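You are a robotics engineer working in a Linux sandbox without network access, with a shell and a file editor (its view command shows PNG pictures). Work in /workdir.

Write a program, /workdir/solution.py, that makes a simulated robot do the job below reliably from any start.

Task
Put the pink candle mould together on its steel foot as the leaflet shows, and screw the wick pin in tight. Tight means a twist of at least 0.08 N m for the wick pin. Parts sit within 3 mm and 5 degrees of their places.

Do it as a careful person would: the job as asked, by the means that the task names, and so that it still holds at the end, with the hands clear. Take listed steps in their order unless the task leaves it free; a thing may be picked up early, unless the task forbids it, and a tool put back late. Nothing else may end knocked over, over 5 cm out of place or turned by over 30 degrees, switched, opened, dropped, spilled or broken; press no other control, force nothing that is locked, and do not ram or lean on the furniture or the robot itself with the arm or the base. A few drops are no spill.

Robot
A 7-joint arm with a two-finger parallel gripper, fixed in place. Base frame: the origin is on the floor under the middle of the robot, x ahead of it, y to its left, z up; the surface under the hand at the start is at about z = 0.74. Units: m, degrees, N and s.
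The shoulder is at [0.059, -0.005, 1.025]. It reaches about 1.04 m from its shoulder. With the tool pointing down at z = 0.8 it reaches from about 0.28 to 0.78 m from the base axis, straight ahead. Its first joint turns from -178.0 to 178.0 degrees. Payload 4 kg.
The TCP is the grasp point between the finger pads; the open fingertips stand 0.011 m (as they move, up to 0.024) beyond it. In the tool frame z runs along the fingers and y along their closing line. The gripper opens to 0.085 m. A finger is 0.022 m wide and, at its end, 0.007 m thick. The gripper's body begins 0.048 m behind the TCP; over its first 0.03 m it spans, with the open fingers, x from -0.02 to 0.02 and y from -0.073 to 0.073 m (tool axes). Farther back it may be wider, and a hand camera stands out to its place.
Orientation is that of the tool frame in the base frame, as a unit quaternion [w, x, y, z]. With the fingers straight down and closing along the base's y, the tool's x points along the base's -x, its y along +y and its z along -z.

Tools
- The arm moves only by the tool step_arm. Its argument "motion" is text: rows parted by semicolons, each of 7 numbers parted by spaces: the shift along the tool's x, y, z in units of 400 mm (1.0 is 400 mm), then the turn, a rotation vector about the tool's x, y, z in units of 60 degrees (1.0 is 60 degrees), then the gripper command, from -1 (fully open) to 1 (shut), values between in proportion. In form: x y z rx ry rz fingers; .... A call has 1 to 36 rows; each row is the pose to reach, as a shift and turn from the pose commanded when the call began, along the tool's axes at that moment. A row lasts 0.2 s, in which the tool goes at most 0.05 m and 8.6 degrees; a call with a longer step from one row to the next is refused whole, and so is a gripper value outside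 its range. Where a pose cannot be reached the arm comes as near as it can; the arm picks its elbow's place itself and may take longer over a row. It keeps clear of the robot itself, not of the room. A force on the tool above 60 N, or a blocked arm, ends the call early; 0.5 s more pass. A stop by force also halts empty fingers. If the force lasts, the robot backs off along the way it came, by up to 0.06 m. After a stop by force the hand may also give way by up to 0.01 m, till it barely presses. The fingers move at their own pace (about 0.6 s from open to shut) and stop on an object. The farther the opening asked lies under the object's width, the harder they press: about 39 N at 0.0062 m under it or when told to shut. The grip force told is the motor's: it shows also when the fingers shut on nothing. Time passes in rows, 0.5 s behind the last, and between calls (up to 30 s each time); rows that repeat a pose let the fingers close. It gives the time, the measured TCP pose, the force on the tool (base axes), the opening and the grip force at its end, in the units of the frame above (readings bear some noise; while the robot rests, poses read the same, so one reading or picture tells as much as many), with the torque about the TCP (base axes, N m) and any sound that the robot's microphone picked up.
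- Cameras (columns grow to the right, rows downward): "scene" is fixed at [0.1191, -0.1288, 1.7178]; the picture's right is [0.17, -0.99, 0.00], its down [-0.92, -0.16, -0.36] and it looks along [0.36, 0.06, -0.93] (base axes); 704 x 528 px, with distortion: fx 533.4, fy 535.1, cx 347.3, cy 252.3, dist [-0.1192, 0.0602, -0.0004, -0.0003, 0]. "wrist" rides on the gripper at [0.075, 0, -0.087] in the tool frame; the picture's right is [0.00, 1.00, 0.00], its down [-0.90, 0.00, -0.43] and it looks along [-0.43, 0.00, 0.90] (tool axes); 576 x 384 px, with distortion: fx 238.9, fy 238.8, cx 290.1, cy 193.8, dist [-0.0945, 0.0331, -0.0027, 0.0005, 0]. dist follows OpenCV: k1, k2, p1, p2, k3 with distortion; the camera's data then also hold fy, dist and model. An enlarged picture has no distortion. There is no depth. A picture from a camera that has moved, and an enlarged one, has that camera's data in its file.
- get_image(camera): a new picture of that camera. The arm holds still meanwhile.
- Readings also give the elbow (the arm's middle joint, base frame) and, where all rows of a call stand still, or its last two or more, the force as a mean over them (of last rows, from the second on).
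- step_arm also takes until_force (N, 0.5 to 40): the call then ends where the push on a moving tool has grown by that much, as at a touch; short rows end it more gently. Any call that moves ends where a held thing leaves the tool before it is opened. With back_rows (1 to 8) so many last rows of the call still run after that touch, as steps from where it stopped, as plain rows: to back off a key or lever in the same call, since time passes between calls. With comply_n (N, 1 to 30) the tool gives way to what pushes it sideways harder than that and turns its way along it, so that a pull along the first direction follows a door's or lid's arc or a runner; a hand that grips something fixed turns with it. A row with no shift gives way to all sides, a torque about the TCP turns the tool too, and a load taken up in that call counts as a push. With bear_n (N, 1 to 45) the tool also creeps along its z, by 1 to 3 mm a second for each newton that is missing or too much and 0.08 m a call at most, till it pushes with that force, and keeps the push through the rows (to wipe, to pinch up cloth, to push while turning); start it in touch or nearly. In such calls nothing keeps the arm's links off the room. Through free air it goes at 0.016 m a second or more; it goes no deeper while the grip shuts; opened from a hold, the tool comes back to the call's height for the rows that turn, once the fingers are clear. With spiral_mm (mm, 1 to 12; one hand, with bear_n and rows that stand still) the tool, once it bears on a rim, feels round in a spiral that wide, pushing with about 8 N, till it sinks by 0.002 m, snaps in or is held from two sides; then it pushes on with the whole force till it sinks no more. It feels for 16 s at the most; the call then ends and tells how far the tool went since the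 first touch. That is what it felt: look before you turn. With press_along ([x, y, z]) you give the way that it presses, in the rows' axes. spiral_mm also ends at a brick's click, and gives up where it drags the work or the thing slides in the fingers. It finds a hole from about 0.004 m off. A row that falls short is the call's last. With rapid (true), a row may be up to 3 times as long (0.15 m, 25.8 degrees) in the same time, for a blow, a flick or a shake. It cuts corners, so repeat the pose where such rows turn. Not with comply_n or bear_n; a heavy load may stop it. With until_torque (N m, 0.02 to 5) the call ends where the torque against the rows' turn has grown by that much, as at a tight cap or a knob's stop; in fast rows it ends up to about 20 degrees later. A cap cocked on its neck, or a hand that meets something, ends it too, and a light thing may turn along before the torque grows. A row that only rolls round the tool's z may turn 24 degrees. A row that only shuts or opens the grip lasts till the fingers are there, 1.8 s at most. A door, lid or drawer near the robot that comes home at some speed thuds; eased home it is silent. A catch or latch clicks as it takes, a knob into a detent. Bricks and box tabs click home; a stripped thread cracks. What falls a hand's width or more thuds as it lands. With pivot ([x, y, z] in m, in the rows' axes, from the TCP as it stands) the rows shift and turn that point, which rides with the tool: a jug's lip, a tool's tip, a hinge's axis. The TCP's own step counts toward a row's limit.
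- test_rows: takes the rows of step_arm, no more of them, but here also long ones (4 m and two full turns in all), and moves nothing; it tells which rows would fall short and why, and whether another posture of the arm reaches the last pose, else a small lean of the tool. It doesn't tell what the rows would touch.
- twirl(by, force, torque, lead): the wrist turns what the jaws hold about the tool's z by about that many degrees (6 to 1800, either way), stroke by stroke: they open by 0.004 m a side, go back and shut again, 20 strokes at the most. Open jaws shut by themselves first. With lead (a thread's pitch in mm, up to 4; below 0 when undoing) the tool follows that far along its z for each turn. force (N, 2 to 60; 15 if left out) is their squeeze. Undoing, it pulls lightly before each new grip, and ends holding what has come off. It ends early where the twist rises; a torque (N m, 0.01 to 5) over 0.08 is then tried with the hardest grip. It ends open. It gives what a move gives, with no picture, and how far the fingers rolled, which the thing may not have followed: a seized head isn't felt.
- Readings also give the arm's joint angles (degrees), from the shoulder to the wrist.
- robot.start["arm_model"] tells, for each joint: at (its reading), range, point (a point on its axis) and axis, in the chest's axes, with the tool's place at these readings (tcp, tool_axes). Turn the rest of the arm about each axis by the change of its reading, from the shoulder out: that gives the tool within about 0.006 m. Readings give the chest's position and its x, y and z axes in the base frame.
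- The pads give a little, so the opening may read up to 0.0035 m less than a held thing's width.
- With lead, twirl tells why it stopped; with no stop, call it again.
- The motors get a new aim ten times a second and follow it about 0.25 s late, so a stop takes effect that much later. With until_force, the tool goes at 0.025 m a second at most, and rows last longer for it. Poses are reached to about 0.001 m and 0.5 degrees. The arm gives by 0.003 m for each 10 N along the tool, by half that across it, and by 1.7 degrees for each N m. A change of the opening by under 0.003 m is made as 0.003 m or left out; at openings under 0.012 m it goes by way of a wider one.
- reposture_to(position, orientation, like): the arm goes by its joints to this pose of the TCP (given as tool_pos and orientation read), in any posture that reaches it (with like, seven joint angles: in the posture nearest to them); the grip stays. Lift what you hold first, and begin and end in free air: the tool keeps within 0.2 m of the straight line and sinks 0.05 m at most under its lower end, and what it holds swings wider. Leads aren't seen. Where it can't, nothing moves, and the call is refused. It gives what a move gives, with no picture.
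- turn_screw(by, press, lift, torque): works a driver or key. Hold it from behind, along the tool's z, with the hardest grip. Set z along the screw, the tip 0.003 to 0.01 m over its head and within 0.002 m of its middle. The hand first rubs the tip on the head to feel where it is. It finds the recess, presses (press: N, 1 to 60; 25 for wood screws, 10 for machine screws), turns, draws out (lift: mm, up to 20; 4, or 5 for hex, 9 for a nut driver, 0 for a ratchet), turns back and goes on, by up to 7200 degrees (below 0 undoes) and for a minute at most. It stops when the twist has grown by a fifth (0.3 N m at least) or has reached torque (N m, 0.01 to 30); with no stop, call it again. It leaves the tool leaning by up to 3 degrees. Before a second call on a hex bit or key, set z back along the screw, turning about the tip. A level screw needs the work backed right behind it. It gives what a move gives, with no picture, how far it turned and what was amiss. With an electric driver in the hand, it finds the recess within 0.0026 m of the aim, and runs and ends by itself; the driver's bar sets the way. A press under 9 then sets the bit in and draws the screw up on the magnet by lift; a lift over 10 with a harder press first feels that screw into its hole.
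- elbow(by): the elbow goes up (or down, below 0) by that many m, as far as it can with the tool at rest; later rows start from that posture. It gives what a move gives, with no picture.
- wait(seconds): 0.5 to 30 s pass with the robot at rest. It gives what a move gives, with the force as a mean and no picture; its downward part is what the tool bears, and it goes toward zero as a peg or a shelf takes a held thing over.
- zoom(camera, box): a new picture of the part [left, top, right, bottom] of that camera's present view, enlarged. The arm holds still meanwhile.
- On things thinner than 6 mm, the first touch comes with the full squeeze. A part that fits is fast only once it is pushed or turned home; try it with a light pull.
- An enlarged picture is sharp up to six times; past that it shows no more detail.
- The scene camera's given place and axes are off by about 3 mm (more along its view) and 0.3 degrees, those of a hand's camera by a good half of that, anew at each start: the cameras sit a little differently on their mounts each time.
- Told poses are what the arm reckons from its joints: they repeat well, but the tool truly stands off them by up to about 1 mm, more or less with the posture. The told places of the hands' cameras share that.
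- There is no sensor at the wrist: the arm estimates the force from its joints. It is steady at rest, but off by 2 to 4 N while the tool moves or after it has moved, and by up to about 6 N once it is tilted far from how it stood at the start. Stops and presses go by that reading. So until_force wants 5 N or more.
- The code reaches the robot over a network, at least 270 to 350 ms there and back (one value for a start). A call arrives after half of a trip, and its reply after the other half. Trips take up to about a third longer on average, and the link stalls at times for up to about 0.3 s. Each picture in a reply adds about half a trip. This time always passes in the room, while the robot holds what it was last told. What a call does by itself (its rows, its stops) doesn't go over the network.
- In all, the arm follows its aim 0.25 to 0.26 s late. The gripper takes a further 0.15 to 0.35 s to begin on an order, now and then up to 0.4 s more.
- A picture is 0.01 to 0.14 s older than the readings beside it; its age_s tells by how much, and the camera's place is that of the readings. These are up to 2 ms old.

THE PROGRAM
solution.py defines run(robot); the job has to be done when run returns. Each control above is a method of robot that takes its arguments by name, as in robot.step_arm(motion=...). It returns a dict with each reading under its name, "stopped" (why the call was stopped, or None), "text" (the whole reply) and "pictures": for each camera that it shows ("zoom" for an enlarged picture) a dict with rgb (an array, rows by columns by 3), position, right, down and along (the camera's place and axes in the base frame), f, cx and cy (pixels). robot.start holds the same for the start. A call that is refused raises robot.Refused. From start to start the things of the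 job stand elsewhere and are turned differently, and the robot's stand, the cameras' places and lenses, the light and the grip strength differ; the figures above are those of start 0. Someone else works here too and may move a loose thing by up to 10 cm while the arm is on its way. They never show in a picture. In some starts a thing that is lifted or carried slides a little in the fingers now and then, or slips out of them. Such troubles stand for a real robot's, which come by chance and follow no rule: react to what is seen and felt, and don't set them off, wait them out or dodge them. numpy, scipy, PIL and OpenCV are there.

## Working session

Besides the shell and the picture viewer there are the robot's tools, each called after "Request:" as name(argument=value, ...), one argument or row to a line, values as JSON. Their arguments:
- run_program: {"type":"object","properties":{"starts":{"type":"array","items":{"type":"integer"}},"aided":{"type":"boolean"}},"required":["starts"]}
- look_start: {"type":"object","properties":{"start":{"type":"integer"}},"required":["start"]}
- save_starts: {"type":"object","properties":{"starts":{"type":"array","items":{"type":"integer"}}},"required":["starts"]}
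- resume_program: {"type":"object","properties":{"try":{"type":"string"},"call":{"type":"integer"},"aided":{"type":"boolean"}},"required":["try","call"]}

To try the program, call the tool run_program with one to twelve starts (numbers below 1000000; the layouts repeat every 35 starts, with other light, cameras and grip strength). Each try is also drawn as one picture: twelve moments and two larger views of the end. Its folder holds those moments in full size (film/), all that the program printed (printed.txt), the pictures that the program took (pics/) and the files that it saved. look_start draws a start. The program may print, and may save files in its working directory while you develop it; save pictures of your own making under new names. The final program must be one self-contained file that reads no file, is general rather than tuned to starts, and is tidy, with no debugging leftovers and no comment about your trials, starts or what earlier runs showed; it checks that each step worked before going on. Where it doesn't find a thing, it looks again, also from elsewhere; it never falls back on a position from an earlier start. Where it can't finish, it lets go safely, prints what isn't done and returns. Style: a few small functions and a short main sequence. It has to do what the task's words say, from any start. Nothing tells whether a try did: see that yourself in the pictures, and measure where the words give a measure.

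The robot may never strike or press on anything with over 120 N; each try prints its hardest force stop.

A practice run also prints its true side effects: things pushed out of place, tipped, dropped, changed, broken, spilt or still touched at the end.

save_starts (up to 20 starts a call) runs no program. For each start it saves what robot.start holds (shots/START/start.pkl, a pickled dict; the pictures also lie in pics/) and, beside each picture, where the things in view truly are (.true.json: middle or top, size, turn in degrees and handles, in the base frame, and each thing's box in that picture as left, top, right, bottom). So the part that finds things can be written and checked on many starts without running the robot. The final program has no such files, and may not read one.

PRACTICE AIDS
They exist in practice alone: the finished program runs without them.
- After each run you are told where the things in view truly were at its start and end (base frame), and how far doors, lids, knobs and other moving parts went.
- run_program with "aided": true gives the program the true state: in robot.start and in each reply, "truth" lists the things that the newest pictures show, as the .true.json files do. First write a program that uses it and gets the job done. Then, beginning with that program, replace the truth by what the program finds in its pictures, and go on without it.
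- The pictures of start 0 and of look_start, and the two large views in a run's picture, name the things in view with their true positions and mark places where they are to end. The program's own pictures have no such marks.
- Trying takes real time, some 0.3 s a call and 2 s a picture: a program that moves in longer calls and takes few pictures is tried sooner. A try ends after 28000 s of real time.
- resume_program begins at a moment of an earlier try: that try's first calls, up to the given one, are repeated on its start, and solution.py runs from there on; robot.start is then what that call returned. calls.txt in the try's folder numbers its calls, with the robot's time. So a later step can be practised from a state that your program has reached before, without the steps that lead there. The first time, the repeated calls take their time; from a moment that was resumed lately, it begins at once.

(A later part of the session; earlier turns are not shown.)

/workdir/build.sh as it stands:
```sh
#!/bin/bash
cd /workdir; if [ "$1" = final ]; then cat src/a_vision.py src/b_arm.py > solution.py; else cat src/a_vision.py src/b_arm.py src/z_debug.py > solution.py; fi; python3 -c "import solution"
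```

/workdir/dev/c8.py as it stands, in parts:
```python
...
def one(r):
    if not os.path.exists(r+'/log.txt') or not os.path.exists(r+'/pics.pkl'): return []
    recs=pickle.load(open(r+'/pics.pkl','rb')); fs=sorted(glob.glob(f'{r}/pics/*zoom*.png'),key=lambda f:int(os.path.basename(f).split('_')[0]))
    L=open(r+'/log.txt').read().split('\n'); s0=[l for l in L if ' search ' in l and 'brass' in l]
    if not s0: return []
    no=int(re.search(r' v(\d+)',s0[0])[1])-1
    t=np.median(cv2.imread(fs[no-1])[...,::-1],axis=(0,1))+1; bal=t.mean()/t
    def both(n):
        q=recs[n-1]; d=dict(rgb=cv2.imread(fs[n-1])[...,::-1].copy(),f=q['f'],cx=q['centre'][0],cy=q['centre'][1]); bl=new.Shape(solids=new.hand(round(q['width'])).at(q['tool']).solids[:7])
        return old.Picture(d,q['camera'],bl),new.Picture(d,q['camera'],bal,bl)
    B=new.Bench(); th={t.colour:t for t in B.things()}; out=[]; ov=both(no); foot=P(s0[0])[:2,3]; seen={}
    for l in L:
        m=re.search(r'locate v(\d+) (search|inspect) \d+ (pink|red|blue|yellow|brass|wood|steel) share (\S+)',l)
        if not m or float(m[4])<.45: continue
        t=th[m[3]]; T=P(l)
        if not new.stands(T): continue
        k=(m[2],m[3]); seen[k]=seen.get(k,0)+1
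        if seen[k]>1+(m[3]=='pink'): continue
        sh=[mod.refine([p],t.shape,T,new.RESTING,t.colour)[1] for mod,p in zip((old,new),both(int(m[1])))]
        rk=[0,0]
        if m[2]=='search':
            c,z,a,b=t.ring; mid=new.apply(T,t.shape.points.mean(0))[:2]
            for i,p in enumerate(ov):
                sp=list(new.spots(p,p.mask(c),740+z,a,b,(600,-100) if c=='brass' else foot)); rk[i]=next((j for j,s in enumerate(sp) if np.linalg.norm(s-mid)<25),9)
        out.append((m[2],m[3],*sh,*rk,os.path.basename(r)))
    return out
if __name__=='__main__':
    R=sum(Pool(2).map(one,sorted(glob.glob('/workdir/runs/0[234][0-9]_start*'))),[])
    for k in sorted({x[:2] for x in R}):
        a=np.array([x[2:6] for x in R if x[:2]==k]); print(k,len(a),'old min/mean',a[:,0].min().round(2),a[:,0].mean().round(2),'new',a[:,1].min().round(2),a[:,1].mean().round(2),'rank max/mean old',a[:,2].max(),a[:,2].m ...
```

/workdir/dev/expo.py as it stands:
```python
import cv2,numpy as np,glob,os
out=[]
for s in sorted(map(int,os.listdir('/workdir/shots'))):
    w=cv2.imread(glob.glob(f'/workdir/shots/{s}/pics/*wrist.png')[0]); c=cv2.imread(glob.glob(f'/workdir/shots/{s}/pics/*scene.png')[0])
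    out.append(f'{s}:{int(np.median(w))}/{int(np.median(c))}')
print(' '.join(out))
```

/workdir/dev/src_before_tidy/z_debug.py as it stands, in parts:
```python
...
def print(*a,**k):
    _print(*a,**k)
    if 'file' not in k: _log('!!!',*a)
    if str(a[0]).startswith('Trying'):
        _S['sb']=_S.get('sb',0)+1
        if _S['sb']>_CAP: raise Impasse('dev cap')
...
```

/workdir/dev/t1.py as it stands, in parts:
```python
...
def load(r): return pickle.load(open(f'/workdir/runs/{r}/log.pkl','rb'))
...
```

```bash
cd /workdir/dev && sed -e 's|d=dict(rgb=cv2.imread(fs\[n-1\])\[...,::-1\].copy(),|im=cv2.imread(fs[n-1])[...,::-1]; d=dict(|' -e "s|return old.Picture(d,q\['camera'\],bl),new.Picture(d,q\['camera'\],bal,bl)|return [new.Picture(dict(d,rgb=np.clip(im*(g/t.mean()*255),0,255).round()),q['camera'],bal,bl) for g in (.25,.75)]|" -e 's|zip((old,new),|zip((new,new),|' -e 's|t=th\[m\[3\]\]|u=th[m[3]]|; s|t\.shape|u.shape|g; s|t\.colour)\[1\]|u.colour)[1]|; s|=t\.ring|=u.ring|' -e 's|0\[234\]\[0-9\]_start|03[0-9]_start|' -e "s|'old min/mean'|'dark min/mean'|; s|'new'|'bright'|g; s|mean old|mean dark|" c8.py > c9.py && OMP_NUM_THREADS=1 timeout 570 python3 c9.py; cd .. && ./build.sh final
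```

```text
('inspect', 'blue') 37 dark min/mean 0.75 0.85 bright 0.73 0.84 rank max/mean dark 0.0 0.0 bright 0.0 0.0
('inspect', 'pink') 76 dark min/mean 0.69 0.83 bright 0.23 0.67 rank max/mean dark 0.0 0.0 bright 0.0 0.0
('inspect', 'red') 35 dark min/mean 0.74 0.81 bright 0.58 0.75 rank max/mean dark 0.0 0.0 bright 0.0 0.0
('inspect', 'steel') 35 dark min/mean 0.81 0.86 bright 0.6 0.76 rank max/mean dark 0.0 0.0 bright 0.0 0.0
('inspect', 'yellow') 36 dark min/mean 0.75 0.83 bright 0.73 0.83 rank max/mean dark 0.0 0.0 bright 0.0 0.0
('search', 'blue') 38 dark min/mean 0.54 0.66 bright 0.53 0.66 rank max/mean dark 0.0 0.0 bright 0.0 0.0
('search', 'brass') 38 dark min/mean 0.56 0.65 bright 0.52 0.61 rank max/mean dark 0.0 0.0 bright 0.0 0.0
('search', 'pink') 76 dark min/mean 0.67 0.82 bright 0.12 0.67 rank max/mean dark 1.0 0.5 bright 9.0 0.61
('search', 'red') 38 dark min/mean 0.5 0.66 bright 0.53 0.64 rank max/mean dark 0.0 0.0 bright 0.0 0.0
('search', 'steel') 38 dark min/mean 0.6 0.75 bright 0.34 0.54 rank max/mean dark 1.0 0.13 bright 3.0 0.42
('search', 'wood') 38 dark min/mean 0.46 0.59 bright 0.43 0.59 rank max/mean dark 0.0 0.0 bright 0.0 0.0
('search', 'yellow') 38 dark min/mean 0.47 0.62 bright 0.46 0.64 rank max/mean dark 1.0 0.03 bright 1.0 0.03
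```

Request:
run_program(
  starts=[24],
)

```text
start 24: the program ran to its end; ended at 655 s after 190 calls; force stops 0; side effects: none; picture: runs/044_start24/film.png
truly, at the start (base frame, m): pink mould half middle [0.591, -0.33, 0.786], turned -72.0 degrees; pink mould half middle [0.608, 0.038, 0.786], turned 85.0 degrees; blue mould band middle [0.448, -0.237, 0.746], turned -87.0 degrees; yellow mould band middle [0.38, -0.065, 0.746], turned 2.0 degrees; red mould band middle [0.683, -0.119, 0.746], turned -178.0 degrees; mould funnel middle [0.447, -0.319, 0.754], turned 172.0 degrees; wick pin middle [0.508, 0.037, 0.82], turned 26.0 degrees; steel mould foot middle [0.558, -0.135, 0.757], turned -90.0 degrees; orange hexagon wax melt middle [0.453, -0.5, 0.751], turned -73.0 degrees; pin stand middle [0.506, 0.038, 0.767], turned -64.0 degrees
truly, at the end (base frame, m): pink mould half middle [0.559, -0.15, 0.802], turned -90.0 degrees; pink mould half middle [0.559, -0.121, 0.802], turned 90.0 degrees; blue mould band middle [0.559, -0.135, 0.792], turned -90.0 degrees; yellow mould band middle [0.559, -0.136, 0.812], turned -90.0 degrees; red mould band middle [0.559, -0.136, 0.832], turned 90.0 degrees; mould funnel middle [0.559, -0.135, 0.854], turned -90.0 degrees; wick pin middle [0.558, -0.135, 0.828], turned 0.0 degrees; steel mould foot middle [0.558, -0.135, 0.757], turned -90.0 degrees; pin stand middle [0.506, 0.038, 0.767], turned -64.0 degrees; leaflet middle [0.83, -0.135, 0.873], turned -91.0 degrees; clear ribboned lid middle [0.61, -0.462, 0.767], turned 1.0 degrees; orange hexagon wax melt middle [0.453, -0.5, 0.751], turned -73.0 degrees
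Trying again: the red band is not where it was.
The mould is together and the wick pin is tight.
```

```bash
cd /workdir/dev && python3 expo.py | tr ' ' '\n' | sed 's/.*://; s|/.*||' | sort -n | tr '\n' ' '; python3 - <<'EOF'
import pickle,numpy as np
D=pickle.load(open('c6.pkl','rb')); print(); print(sorted((round(float(d['med'].mean()),2),s) for s,d in D.items())[-10:])
EOF
```

```text
87 88 89 91 91 92 92 93 94 94 94 94 95 96 97 97 97 98 98 99 99 100 101 101 101 101 102 103 104 104 104 104 104 105 105 105 106 106 106 106 107 107 107 108 108 108 108 108 109 109 109 109 109 110 110 111 111 111 111 112 112 113 113 113 114 114 114 115 115 116 116 116 116 116 116 116 116 117 117 118 118 118 118 119 119 122 123 124 124 124 124 125 125 125 126 128 130 130 130 151 255 
[(0.49, 109), (0.49, 118), (0.5, 23), (0.5, 54), (0.5, 72), (0.5, 75), (0.51, 37), (0.51, 105), (0.52, 108), (0.59, 53)]
```

Request:
run_program(
  starts=[32,33,34,55,56,57,58,59,60,61,62,63],
)

```text
start 32: the program ran to its end; ended at 656 s after 189 calls; force stops 0; side effects: none; picture: runs/045_start32/film.png
truly, at the start (base frame, m): pink mould half middle [0.576, -0.268, 0.786], turned 25.0 degrees; pink mould half middle [0.745, 0.022, 0.786], turned -174.0 degrees; blue mould band middle [0.599, 0.172, 0.746], turned -157.0 degrees; yellow mould band middle [0.685, -0.272, 0.746], turned 179.0 degrees; red mould band middle [0.533, 0.019, 0.746], turned -107.0 degrees; mould funnel middle [0.528, -0.084, 0.754], turned -13.0 degrees; wick pin middle [0.645, 0.046, 0.82], turned 2.0 degrees
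truly, at the end (base frame, m): pink mould half middle [0.658, -0.1, 0.802], turned -90.0 degrees; pink mould half middle [0.658, -0.071, 0.802], turned 90.0 degrees; blue mould band middle [0.657, -0.085, 0.792], turned 90.0 degrees; yellow mould band middle [0.658, -0.086, 0.812], turned 90.0 degrees; red mould band middle [0.658, -0.086, 0.832], turned -90.0 degrees; mould funnel middle [0.658, -0.085, 0.854], turned -90.0 degrees; wick pin middle [0.658, -0.085, 0.828], turned 6.0 degrees; steel mould foot middle [0.658, -0.085, 0.757], turned -90.0 degrees; pin stand middle [0.645, 0.047, 0.767], turned -88.0 degrees; leaflet middle [0.904, -0.039, 0.873], turned -87.0 degrees; clear ribboned lid middle [0.71, -0.412, 0.767], turned 1.0 degrees; orange hexagon wax melt middle [0.553, -0.45, 0.751], turned -73.0 degrees
Trying again: the blue band slipped out of the fingers.
The mould is together and the wick pin is tight.

start 33: the program ran to its end; ended at 557 s after 168 calls; force stops 0; side effects: none; picture: runs/045_start33/film.png
truly, at the start (base frame, m): pink mould half middle [0.504, -0.186, 0.786], turned 43.0 degrees; pink mould half middle [0.49, 0.129, 0.786], turned 13.0 degrees; blue mould band middle [0.638, 0.161, 0.746], turned 72.0 degrees; yellow mould band middle [0.485, 0.008, 0.746], turned -124.0 degrees; red mould band middle [0.496, 0.278, 0.746], turned -84.0 degrees; mould funnel middle [0.633, -0.176, 0.754], turned -11.0 degrees; wick pin middle [0.617, 0.291, 0.82], turned -10.0 degrees; pin stand middle [0.617, 0.293, 0.767], turned -100.0 degrees
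truly, at the end (base frame, m): pink mould half middle [0.608, 0.001, 0.802], turned -90.0 degrees; pink mould half middle [0.608, 0.03, 0.802], turned 90.0 degrees; blue mould band middle [0.608, 0.015, 0.792], turned 90.0 degrees; yellow mould band middle [0.608, 0.016, 0.812], turned -89.0 degrees; red mould band middle [0.608, 0.016, 0.832], turned -90.0 degrees; mould funnel middle [0.608, 0.015, 0.854], turned 90.0 degrees; wick pin middle [0.608, 0.015, 0.828], turned -16.0 degrees; steel mould foot middle [0.608, 0.015, 0.757], turned -90.0 degrees; leaflet middle [0.84, -0.004, 0.873], turned -88.0 degrees; pin stand middle [0.616, 0.293, 0.767], turned -100.0 degrees; clear ribboned lid middle [0.66, -0.312, 0.767], turned 1.0 degrees; orange hexagon wax melt middle [0.503, -0.35, 0.751], turned -73.0 degrees
The mould is together and the wick pin is tight.

start 34: the program ran to its end; ended at 649 s after 190 calls; force stops 0; side effects: none; picture: runs/045_start34/film.png
truly, at the start (base frame, m): pink mould half middle [0.704, -0.153, 0.786], turned 104.0 degrees; pink mould half middle [0.535, 0.141, 0.786], turned -179.0 degrees; blue mould band middle [0.612, 0.103, 0.746], turned 29.0 degrees; yellow mould band middle [0.739, 0.097, 0.746], turned -160.0 degrees; red mould band middle [0.766, -0.003, 0.746], turned 39.0 degrees; mould funnel middle [0.519, -0.094, 0.754], turned 68.0 degrees; wick pin middle [0.605, 0.236, 0.82], turned 33.0 degrees; steel mould foot middle [0.658, -0.035, 0.757], turned -90.0 degrees; orange hexagon wax melt middle [0.553, -0.4, 0.751], turned -73.0 degrees; clear ribboned lid middle [0.71, -0.362, 0.767], turned 1.0 degrees
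truly, at the end (base frame, m): pink mould half middle [0.658, -0.049, 0.802], turned -90.0 degrees; pink mould half middle [0.658, -0.02, 0.802], turned 90.0 degrees; blue mould band middle [0.658, -0.034, 0.792], turned -90.0 degrees; yellow mould band middle [0.658, -0.034, 0.812], turned 90.0 degrees; red mould band middle [0.658, -0.035, 0.832], turned 90.0 degrees; mould funnel middle [0.658, -0.034, 0.854], turned 90.0 degrees; wick pin middle [0.658, -0.035, 0.828], turned -5.0 degrees; steel mould foot middle [0.658, -0.035, 0.757], turned -90.0 degrees; leaflet middle [0.931, -0.057, 0.873], turned -91.0 degrees; pin stand middle [0.604, 0.237, 0.767], turned -57.0 degrees; clear ribboned lid middle [0.71, -0.362, 0.767], turned 1.0 degrees; orange hexagon wax melt middle [0.553, -0.4, 0.751], turned -73.0 degrees
Trying again: the funnel slipped out of the fingers.
The mould is together and the wick pin is tight.

start 55: the program ran to its end; ended at 658 s after 198 calls; force stops 0; side effects: none; picture: runs/045_start55/film.png
truly, at the start (base frame, m): pink mould half middle [0.698, -0.083, 0.786], turned -172.0 degrees; pink mould half middle [0.608, 0.101, 0.786], turned 128.0 degrees; blue mould band middle [0.518, 0.204, 0.746], turned -129.0 degrees; yellow mould band middle [0.481, 0.0, 0.746], turned -103.0 degrees; red mould band middle [0.456, -0.091, 0.746], turned -2.0 degrees; mould funnel middle [0.626, -0.24, 0.754], turned 0.0 degrees; wick pin middle [0.69, 0.213, 0.82], turned -6.0 degrees; orange hexagon wax melt middle [0.503, -0.4, 0.751], turned -73.0 degrees; purple triangle wax melt middle [0.536, -0.468, 0.751], turned -50.0 degrees; clear ribboned lid middle [0.66, -0.362, 0.767], turned 1.0 degrees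; yellow star wax melt middle [0.54, -0.541, 0.751], turned -112.0 degrees
truly, at the end (base frame, m): pink mould half middle [0.608, -0.021, 0.802], turned 90.0 degrees; pink mould half middle [0.608, -0.049, 0.802], turned -90.0 degrees; blue mould band middle [0.609, -0.035, 0.792], turned 90.0 degrees; yellow mould band middle [0.609, -0.035, 0.812], turned -90.0 degrees; red mould band middle [0.609, -0.035, 0.832], turned -90.0 degrees; mould funnel middle [0.609, -0.035, 0.854], turned 91.0 degrees; wick pin middle [0.608, -0.035, 0.828], turned -37.0 degrees; steel mould foot middle [0.608, -0.035, 0.757], turned -90.0 degrees; leaflet middle [0.865, 0.034, 0.873], turned -86.0 degrees; pin stand middle [0.69, 0.214, 0.767], turned -96.0 degrees; clear ribboned lid middle [0.66, -0.362, 0.767], turned 1.0 degrees; orange hexagon wax melt middle [0.503, -0.4, 0.751], turned -73.0 degrees
Trying again: the mould half slipped out of the fingers.
The mould is together and the wick pin is tight.

start 56: the program ran to its end; ended at 554 s after 170 calls; force stops 0; side effects: none; picture: runs/045_start56/film.png
truly, at the start (base frame, m): pink mould half middle [0.621, 0.048, 0.786], turned -31.0 degrees; pink mould half middle [0.721, 0.028, 0.786], turned -21.0 degrees; blue mould band middle [0.494, 0.068, 0.746], turned -57.0 degrees; yellow mould band middle [0.666, -0.225, 0.746], turned 73.0 degrees; red mould band middle [0.462, -0.244, 0.746], turned 15.0 degrees; mould funnel middle [0.492, -0.032, 0.754], turned 136.0 degrees; wick pin middle [0.611, 0.196, 0.82], turned 33.0 degrees
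truly, at the end (base frame, m): pink mould half middle [0.608, -0.07, 0.802], turned 90.0 degrees; pink mould half middle [0.608, -0.099, 0.802], turned -90.0 degrees; blue mould band middle [0.608, -0.085, 0.792], turned -90.0 degrees; yellow mould band middle [0.609, -0.085, 0.812], turned 90.0 degrees; red mould band middle [0.608, -0.085, 0.832], turned 90.0 degrees; mould funnel middle [0.609, -0.085, 0.854], turned 90.0 degrees; wick pin middle [0.608, -0.085, 0.828], turned 1.0 degrees; steel mould foot middle [0.608, -0.085, 0.757], turned -90.0 degrees; leaflet middle [0.875, -0.094, 0.873], turned -92.0 degrees; pin stand middle [0.61, 0.198, 0.767], turned -57.0 degrees; clear ribboned lid middle [0.66, -0.412, 0.767], turned 1.0 degrees; orange hexagon wax melt middle [0.503, -0.45, 0.751], turned -73.0 degrees
The mould is together and the wick pin is tight.

start 57: the program ran to its end; ended at 565 s after 168 calls; force stops 0; side effects: none; picture: runs/045_start57/film.png
truly, at the start (base frame, m): pink mould half middle [0.723, -0.17, 0.786], turned 140.0 degrees; pink mould half middle [0.77, 0.015, 0.786], turned 47.0 degrees; blue mould band middle [0.598, 0.136, 0.746], turned -4.0 degrees; yellow mould band middle [0.541, -0.053, 0.746], turned 106.0 degrees; red mould band middle [0.487, 0.07, 0.746], turned 75.0 degrees; mould funnel middle [0.543, -0.167, 0.754], turned 114.0 degrees; wick pin middle [0.704, 0.178, 0.82], turned 10.0 degrees; orange hexagon wax melt middle [0.553, -0.4, 0.751], turned -73.0 degrees
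truly, at the end (base frame, m): pink mould half middle [0.658, -0.02, 0.802], turned 90.0 degrees; pink mould half middle [0.658, -0.049, 0.802], turned -90.0 degrees; blue mould band middle [0.658, -0.035, 0.792], turned -90.0 degrees; yellow mould band middle [0.658, -0.034, 0.812], turned 90.0 degrees; red mould band middle [0.658, -0.034, 0.832], turned 90.0 degrees; mould funnel middle [0.659, -0.035, 0.854], turned 90.0 degrees; wick pin middle [0.658, -0.035, 0.828], turned 3.0 degrees; steel mould foot middle [0.658, -0.035, 0.757], turned -90.0 degrees; leaflet middle [0.914, -0.047, 0.873], turned -90.0 degrees; pin stand middle [0.704, 0.18, 0.767], turned -80.0 degrees; clear ribboned lid middle [0.71, -0.362, 0.767], turned 1.0 degrees; orange hexagon wax melt middle [0.553, -0.4, 0.751], turned -73.0 degrees
The mould is together and the wick pin is tight.

start 58: the program ran to its end; ended at 588 s after 172 calls; force stops 0; side effects: none; picture: runs/045_start58/film.png
truly, at the start (base frame, m): pink mould half middle [0.818, -0.214, 0.786], turned 114.0 degrees; pink mould half middle [0.589, -0.041, 0.786], turned -177.0 degrees; blue mould band middle [0.757, 0.045, 0.746], turned 62.0 degrees; yellow mould band middle [0.587, -0.181, 0.746], turned -104.0 degrees; red mould band middle [0.531, 0.065, 0.746], turned 173.0 degrees; mould funnel middle [0.688, -0.241, 0.754], turned 129.0 degrees; wick pin middle [0.646, 0.098, 0.82], turned -19.0 degrees
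truly, at the end (base frame, m): pink mould half middle [0.708, -0.1, 0.802], turned -90.0 degrees; pink mould half middle [0.708, -0.07, 0.802], turned 90.0 degrees; blue mould band middle [0.709, -0.085, 0.792], turned 90.0 degrees; yellow mould band middle [0.709, -0.085, 0.812], turned -90.0 degrees; red mould band middle [0.709, -0.085, 0.832], turned 90.0 degrees; mould funnel middle [0.709, -0.085, 0.854], turned 90.0 degrees; wick pin middle [0.708, -0.085, 0.828], turned -28.0 degrees; steel mould foot middle [0.708, -0.085, 0.757], turned -90.0 degrees; pin stand middle [0.646, 0.1, 0.767], turned -109.0 degrees; leaflet middle [0.975, -0.043, 0.873], turned -90.0 degrees; clear ribboned lid middle [0.76, -0.412, 0.767], turned 1.0 degrees; orange hexagon wax melt middle [0.603, -0.45, 0.751], turned -73.0 degrees
The mould is together and the wick pin is tight.

start 59: the program ran to its end; ended at 562 s after 170 calls; force stops 0; side effects: none; picture: runs/045_start59/film.png
truly, at the start (base frame, m): pink mould half middle [0.591, -0.33, 0.786], turned -72.0 degrees; pink mould half middle [0.608, 0.038, 0.786], turned 85.0 degrees; blue mould band middle [0.448, -0.237, 0.746], turned -87.0 degrees; yellow mould band middle [0.38, -0.065, 0.746], turned 2.0 degrees; red mould band middle [0.683, -0.119, 0.746], turned -178.0 degrees; mould funnel middle [0.447, -0.319, 0.754], turned 172.0 degrees; wick pin middle [0.508, 0.037, 0.82], turned 26.0 degrees; steel mould foot middle [0.558, -0.135, 0.757], turned -90.0 degrees; clear ribboned lid middle [0.61, -0.462, 0.767], turned 1.0 degrees; orange hexagon wax melt middle [0.453, -0.5, 0.751], turned -73.0 degrees; pin stand middle [0.506, 0.038, 0.767], turned -64.0 degrees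; leaflet middle [0.83, -0.135, 0.873], turned -91.0 degrees; purple triangle wax melt middle [0.486, -0.568, 0.751], turned -50.0 degrees
truly, at the end (base frame, m): pink mould half middle [0.559, -0.149, 0.802], turned -90.0 degrees; pink mould half middle [0.559, -0.12, 0.802], turned 90.0 degrees; blue mould band middle [0.559, -0.135, 0.792], turned -90.0 degrees; yellow mould band middle [0.559, -0.135, 0.812], turned -90.0 degrees; red mould band middle [0.559, -0.134, 0.832], turned 90.0 degrees; mould funnel middle [0.559, -0.135, 0.854], turned -90.0 degrees; wick pin middle [0.558, -0.135, 0.828], turned 0.0 degrees; steel mould foot middle [0.558, -0.135, 0.757], turned -90.0 degrees; pin stand middle [0.506, 0.038, 0.767], turned -64.0 degrees; leaflet middle [0.83, -0.135, 0.873], turned -91.0 degrees; clear ribboned lid middle [0.61, -0.462, 0.767], turned 1.0 degrees; orange hexagon wax melt middle [0.453, -0.5, 0.751], turned -73.0 degrees
The mould is together and the wick pin is tight.

start 60: the program ran to its end; ended at 574 s after 171 calls; force stops 0; side effects: none; picture: runs/045_start60/film.png
truly, at the start (base frame, m): pink mould half middle [0.603, -0.199, 0.786], turned 144.0 degrees; pink mould half middle [0.555, -0.022, 0.786], turned 60.0 degrees; blue mould band middle [0.591, 0.138, 0.746], turned 30.0 degrees; yellow mould band middle [0.793, -0.327, 0.746], turned -77.0 degrees; red mould band middle [0.651, -0.019, 0.746], turned -78.0 degrees; mould funnel middle [0.689, -0.269, 0.754], turned -163.0 degrees; wick pin middle [0.717, 0.091, 0.82], turned -10.0 degrees; steel mould foot middle [0.708, -0.135, 0.757], turned -90.0 degrees; pin stand middle [0.717, 0.092, 0.767], turned -100.0 degrees
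truly, at the end (base frame, m): pink mould half middle [0.708, -0.12, 0.802], turned 90.0 degrees; pink mould half middle [0.708, -0.149, 0.802], turned -90.0 degrees; blue mould band middle [0.708, -0.134, 0.792], turned -90.0 degrees; yellow mould band middle [0.708, -0.134, 0.812], turned -90.0 degrees; red mould band middle [0.708, -0.135, 0.832], turned -90.0 degrees; mould funnel middle [0.708, -0.135, 0.854], turned -90.0 degrees; wick pin middle [0.708, -0.135, 0.828], turned -32.0 degrees; steel mould foot middle [0.708, -0.135, 0.757], turned -90.0 degrees; leaflet middle [0.957, -0.09, 0.873], turned -87.0 degrees; pin stand middle [0.717, 0.092, 0.767], turned -100.0 degrees; clear ribboned lid middle [0.76, -0.462, 0.767], turned 1.0 degrees; orange hexagon wax melt middle [0.603, -0.5, 0.751], turned -73.0 degrees
The mould is together and the wick pin is tight.

start 61: the program ran to its end; ended at 575 s after 171 calls; force stops 0; side effects: none; picture: runs/045_start61/film.png
truly, at the start (base frame, m): pink mould half middle [0.489, -0.149, 0.786], turned -73.0 degrees; pink mould half middle [0.435, -0.08, 0.786], turned 17.0 degrees; blue mould band middle [0.498, 0.077, 0.746], turned 82.0 degrees; yellow mould band middle [0.498, -0.249, 0.746], turned -25.0 degrees; red mould band middle [0.635, 0.095, 0.746], turned 54.0 degrees; mould funnel middle [0.624, -0.303, 0.754], turned -22.0 degrees; wick pin middle [0.599, -0.001, 0.82], turned 1.0 degrees; orange hexagon wax melt middle [0.503, -0.5, 0.751], turned -73.0 degrees; steel mould foot middle [0.608, -0.135, 0.757], turned -90.0 degrees; purple triangle wax melt middle [0.536, -0.568, 0.751], turned -50.0 degrees; clear ribboned lid middle [0.66, -0.462, 0.767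], turned 1.0 degrees
truly, at the end (base frame, m): pink mould half middle [0.608, -0.149, 0.802], turned -88.0 degrees; pink mould half middle [0.608, -0.121, 0.802], turned 92.0 degrees; blue mould band middle [0.608, -0.135, 0.792], turned 91.0 degrees; yellow mould band middle [0.608, -0.135, 0.812], turned -89.0 degrees; red mould band middle [0.608, -0.135, 0.832], turned -89.0 degrees; mould funnel middle [0.608, -0.135, 0.854], turned -88.0 degrees; wick pin middle [0.608, -0.135, 0.828], turned 7.0 degrees; steel mould foot middle [0.608, -0.135, 0.757], turned -90.0 degrees; pin stand middle [0.598, 0.001, 0.767], turned -89.0 degrees; leaflet middle [0.872, -0.115, 0.873], turned -89.0 degrees; clear ribboned lid middle [0.66, -0.462, 0.767], turned 1.0 degrees; orange hexagon wax melt middle [0.503, -0.5, 0.751], turned -73.0 degrees
The mould is together and the wick pin is tight.

start 62: the program ran to its end; ended at 665 s after 198 calls; force stops 0; side effects: none; picture: runs/045_start62/film.png
truly, at the start (base frame, m): pink mould half middle [0.618, -0.331, 0.786], turned 49.0 degrees; pink mould half middle [0.758, 0.067, 0.786], turned -161.0 degrees; blue mould band middle [0.592, 0.002, 0.746], turned 57.0 degrees; yellow mould band middle [0.533, -0.133, 0.746], turned -44.0 degrees; red mould band middle [0.481, 0.045, 0.746], turned 58.0 degrees; mould funnel middle [0.754, -0.299, 0.754], turned 147.0 degrees; wick pin middle [0.625, 0.123, 0.82], turned -3.0 degrees; pin stand middle [0.625, 0.125, 0.767], turned -93.0 degrees; steel mould foot middle [0.658, -0.135, 0.757], turned -90.0 degrees
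truly, at the end (base frame, m): pink mould half middle [0.658, -0.149, 0.802], turned -90.0 degrees; pink mould half middle [0.658, -0.12, 0.802], turned 90.0 degrees; blue mould band middle [0.659, -0.135, 0.792], turned 91.0 degrees; yellow mould band middle [0.659, -0.135, 0.812], turned -90.0 degrees; red mould band middle [0.659, -0.135, 0.832], turned 90.0 degrees; mould funnel middle [0.658, -0.135, 0.854], turned 90.0 degrees; wick pin middle [0.658, -0.135, 0.828], turned -23.0 degrees; steel mould foot middle [0.658, -0.135, 0.757], turned -90.0 degrees; leaflet middle [0.921, -0.051, 0.873], turned -89.0 degrees; pin stand middle [0.625, 0.125, 0.767], turned -93.0 degrees; clear ribboned lid middle [0.71, -0.462, 0.767], turned 1.0 degrees; orange hexagon wax melt middle [0.553, -0.5, 0.751], turned -73.0 degrees
Trying again: the mould half slipped out of the fingers.
The mould is together and the wick pin is tight.

start 63: the program ran to its end; ended at 629 s after 185 calls; force stops 0; side effects: none; picture: runs/045_start63/film.png
truly, at the start (base frame, m): pink mould half middle [0.693, -0.273, 0.786], turned 93.0 degrees; pink mould half middle [0.586, 0.039, 0.786], turned 164.0 degrees; blue mould band middle [0.674, 0.254, 0.746], turned -96.0 degrees; yellow mould band middle [0.445, 0.032, 0.746], turned -177.0 degrees; red mould band middle [0.496, -0.08, 0.746], turned 17.0 degrees; mould funnel middle [0.718, -0.168, 0.754], turned 87.0 degrees; wick pin middle [0.583, 0.155, 0.82], turned 0.0 degrees; orange hexagon wax melt middle [0.503, -0.45, 0.751], turned -73.0 degrees
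truly, at the end (base frame, m): pink mould half middle [0.608, -0.099, 0.802], turned -90.0 degrees; pink mould half middle [0.608, -0.07, 0.802], turned 90.0 degrees; blue mould band middle [0.608, -0.085, 0.792], turned -90.0 degrees; yellow mould band middle [0.608, -0.084, 0.812], turned 90.0 degrees; red mould band middle [0.608, -0.085, 0.832], turned 90.0 degrees; mould funnel middle [0.608, -0.084, 0.854], turned 90.0 degrees; wick pin middle [0.608, -0.085, 0.828], turned -26.0 degrees; steel mould foot middle [0.608, -0.085, 0.757], turned -90.0 degrees; leaflet middle [0.879, -0.043, 0.873], turned -88.0 degrees; pin stand middle [0.582, 0.156, 0.767], turned -90.0 degrees; clear ribboned lid middle [0.66, -0.412, 0.767], turned 1.0 degrees; orange hexagon wax melt middle [0.503, -0.45, 0.751], turned -73.0 degrees
Trying again: the mould half slipped out of the fingers.
The mould is together and the wick pin is tight.
```

```bash
cd /workdir && ls -la solution.py && wc -l solution.py && python3 -m py_compile solution.py && echo compiled && grep -nE "open\(|imread|imwrite|pickle|truth|np\.load|np\.save" solution.py; ls runs | tail -15
```

```text
-rw-r--r-- 1 agent agent 60451 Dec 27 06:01 solution.py
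1222 solution.py
compiled
043_start30
043_start31
044_start24
045_start32
045_start33
045_start34
045_start55
045_start56
045_start57
045_start58
045_start59
045_start60
045_start61
045_start62
045_start63
```

View /workdir/runs/045_start63/film.png

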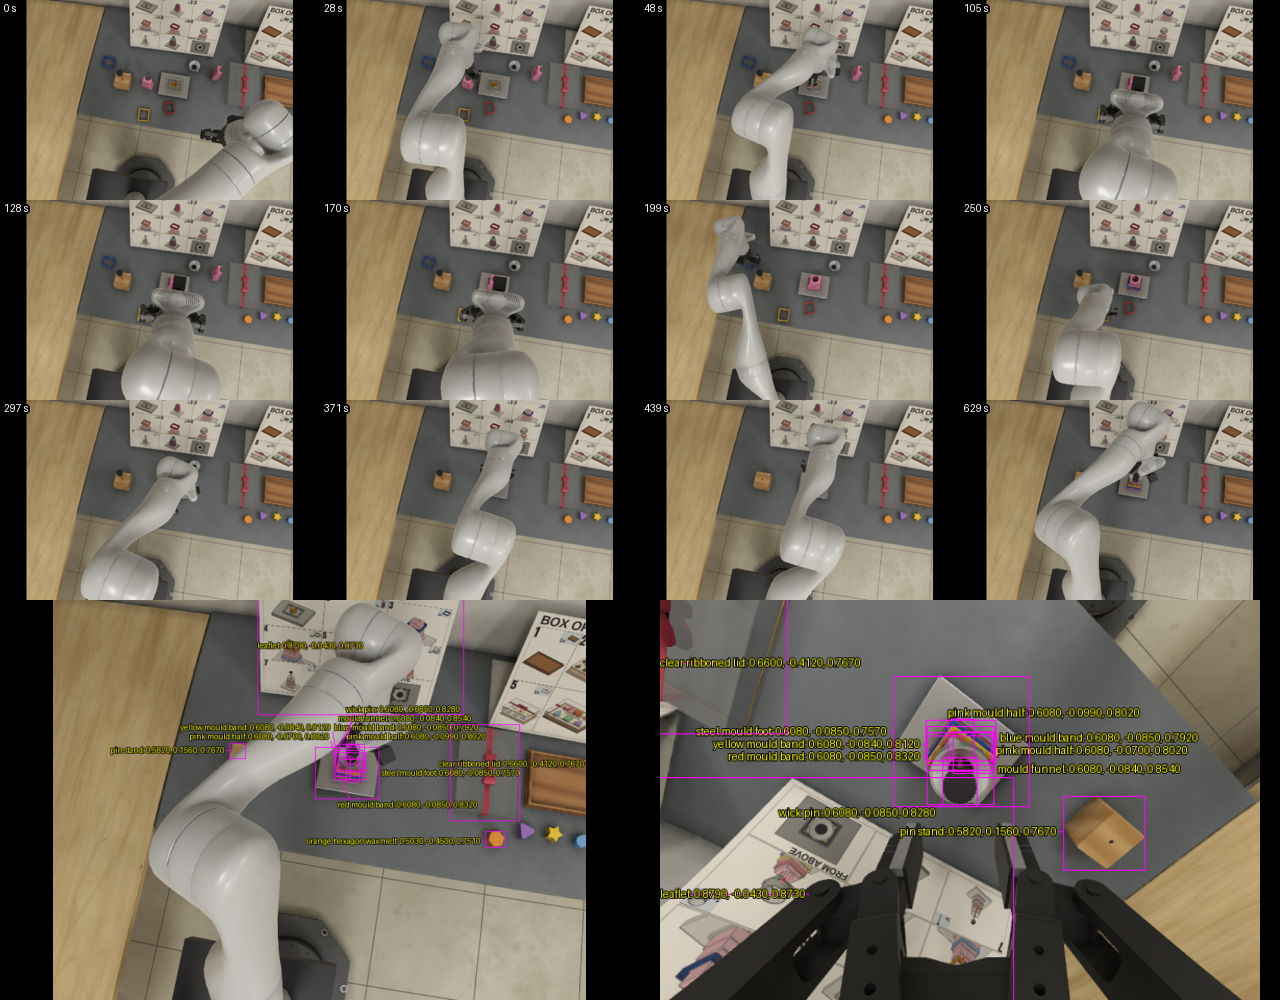

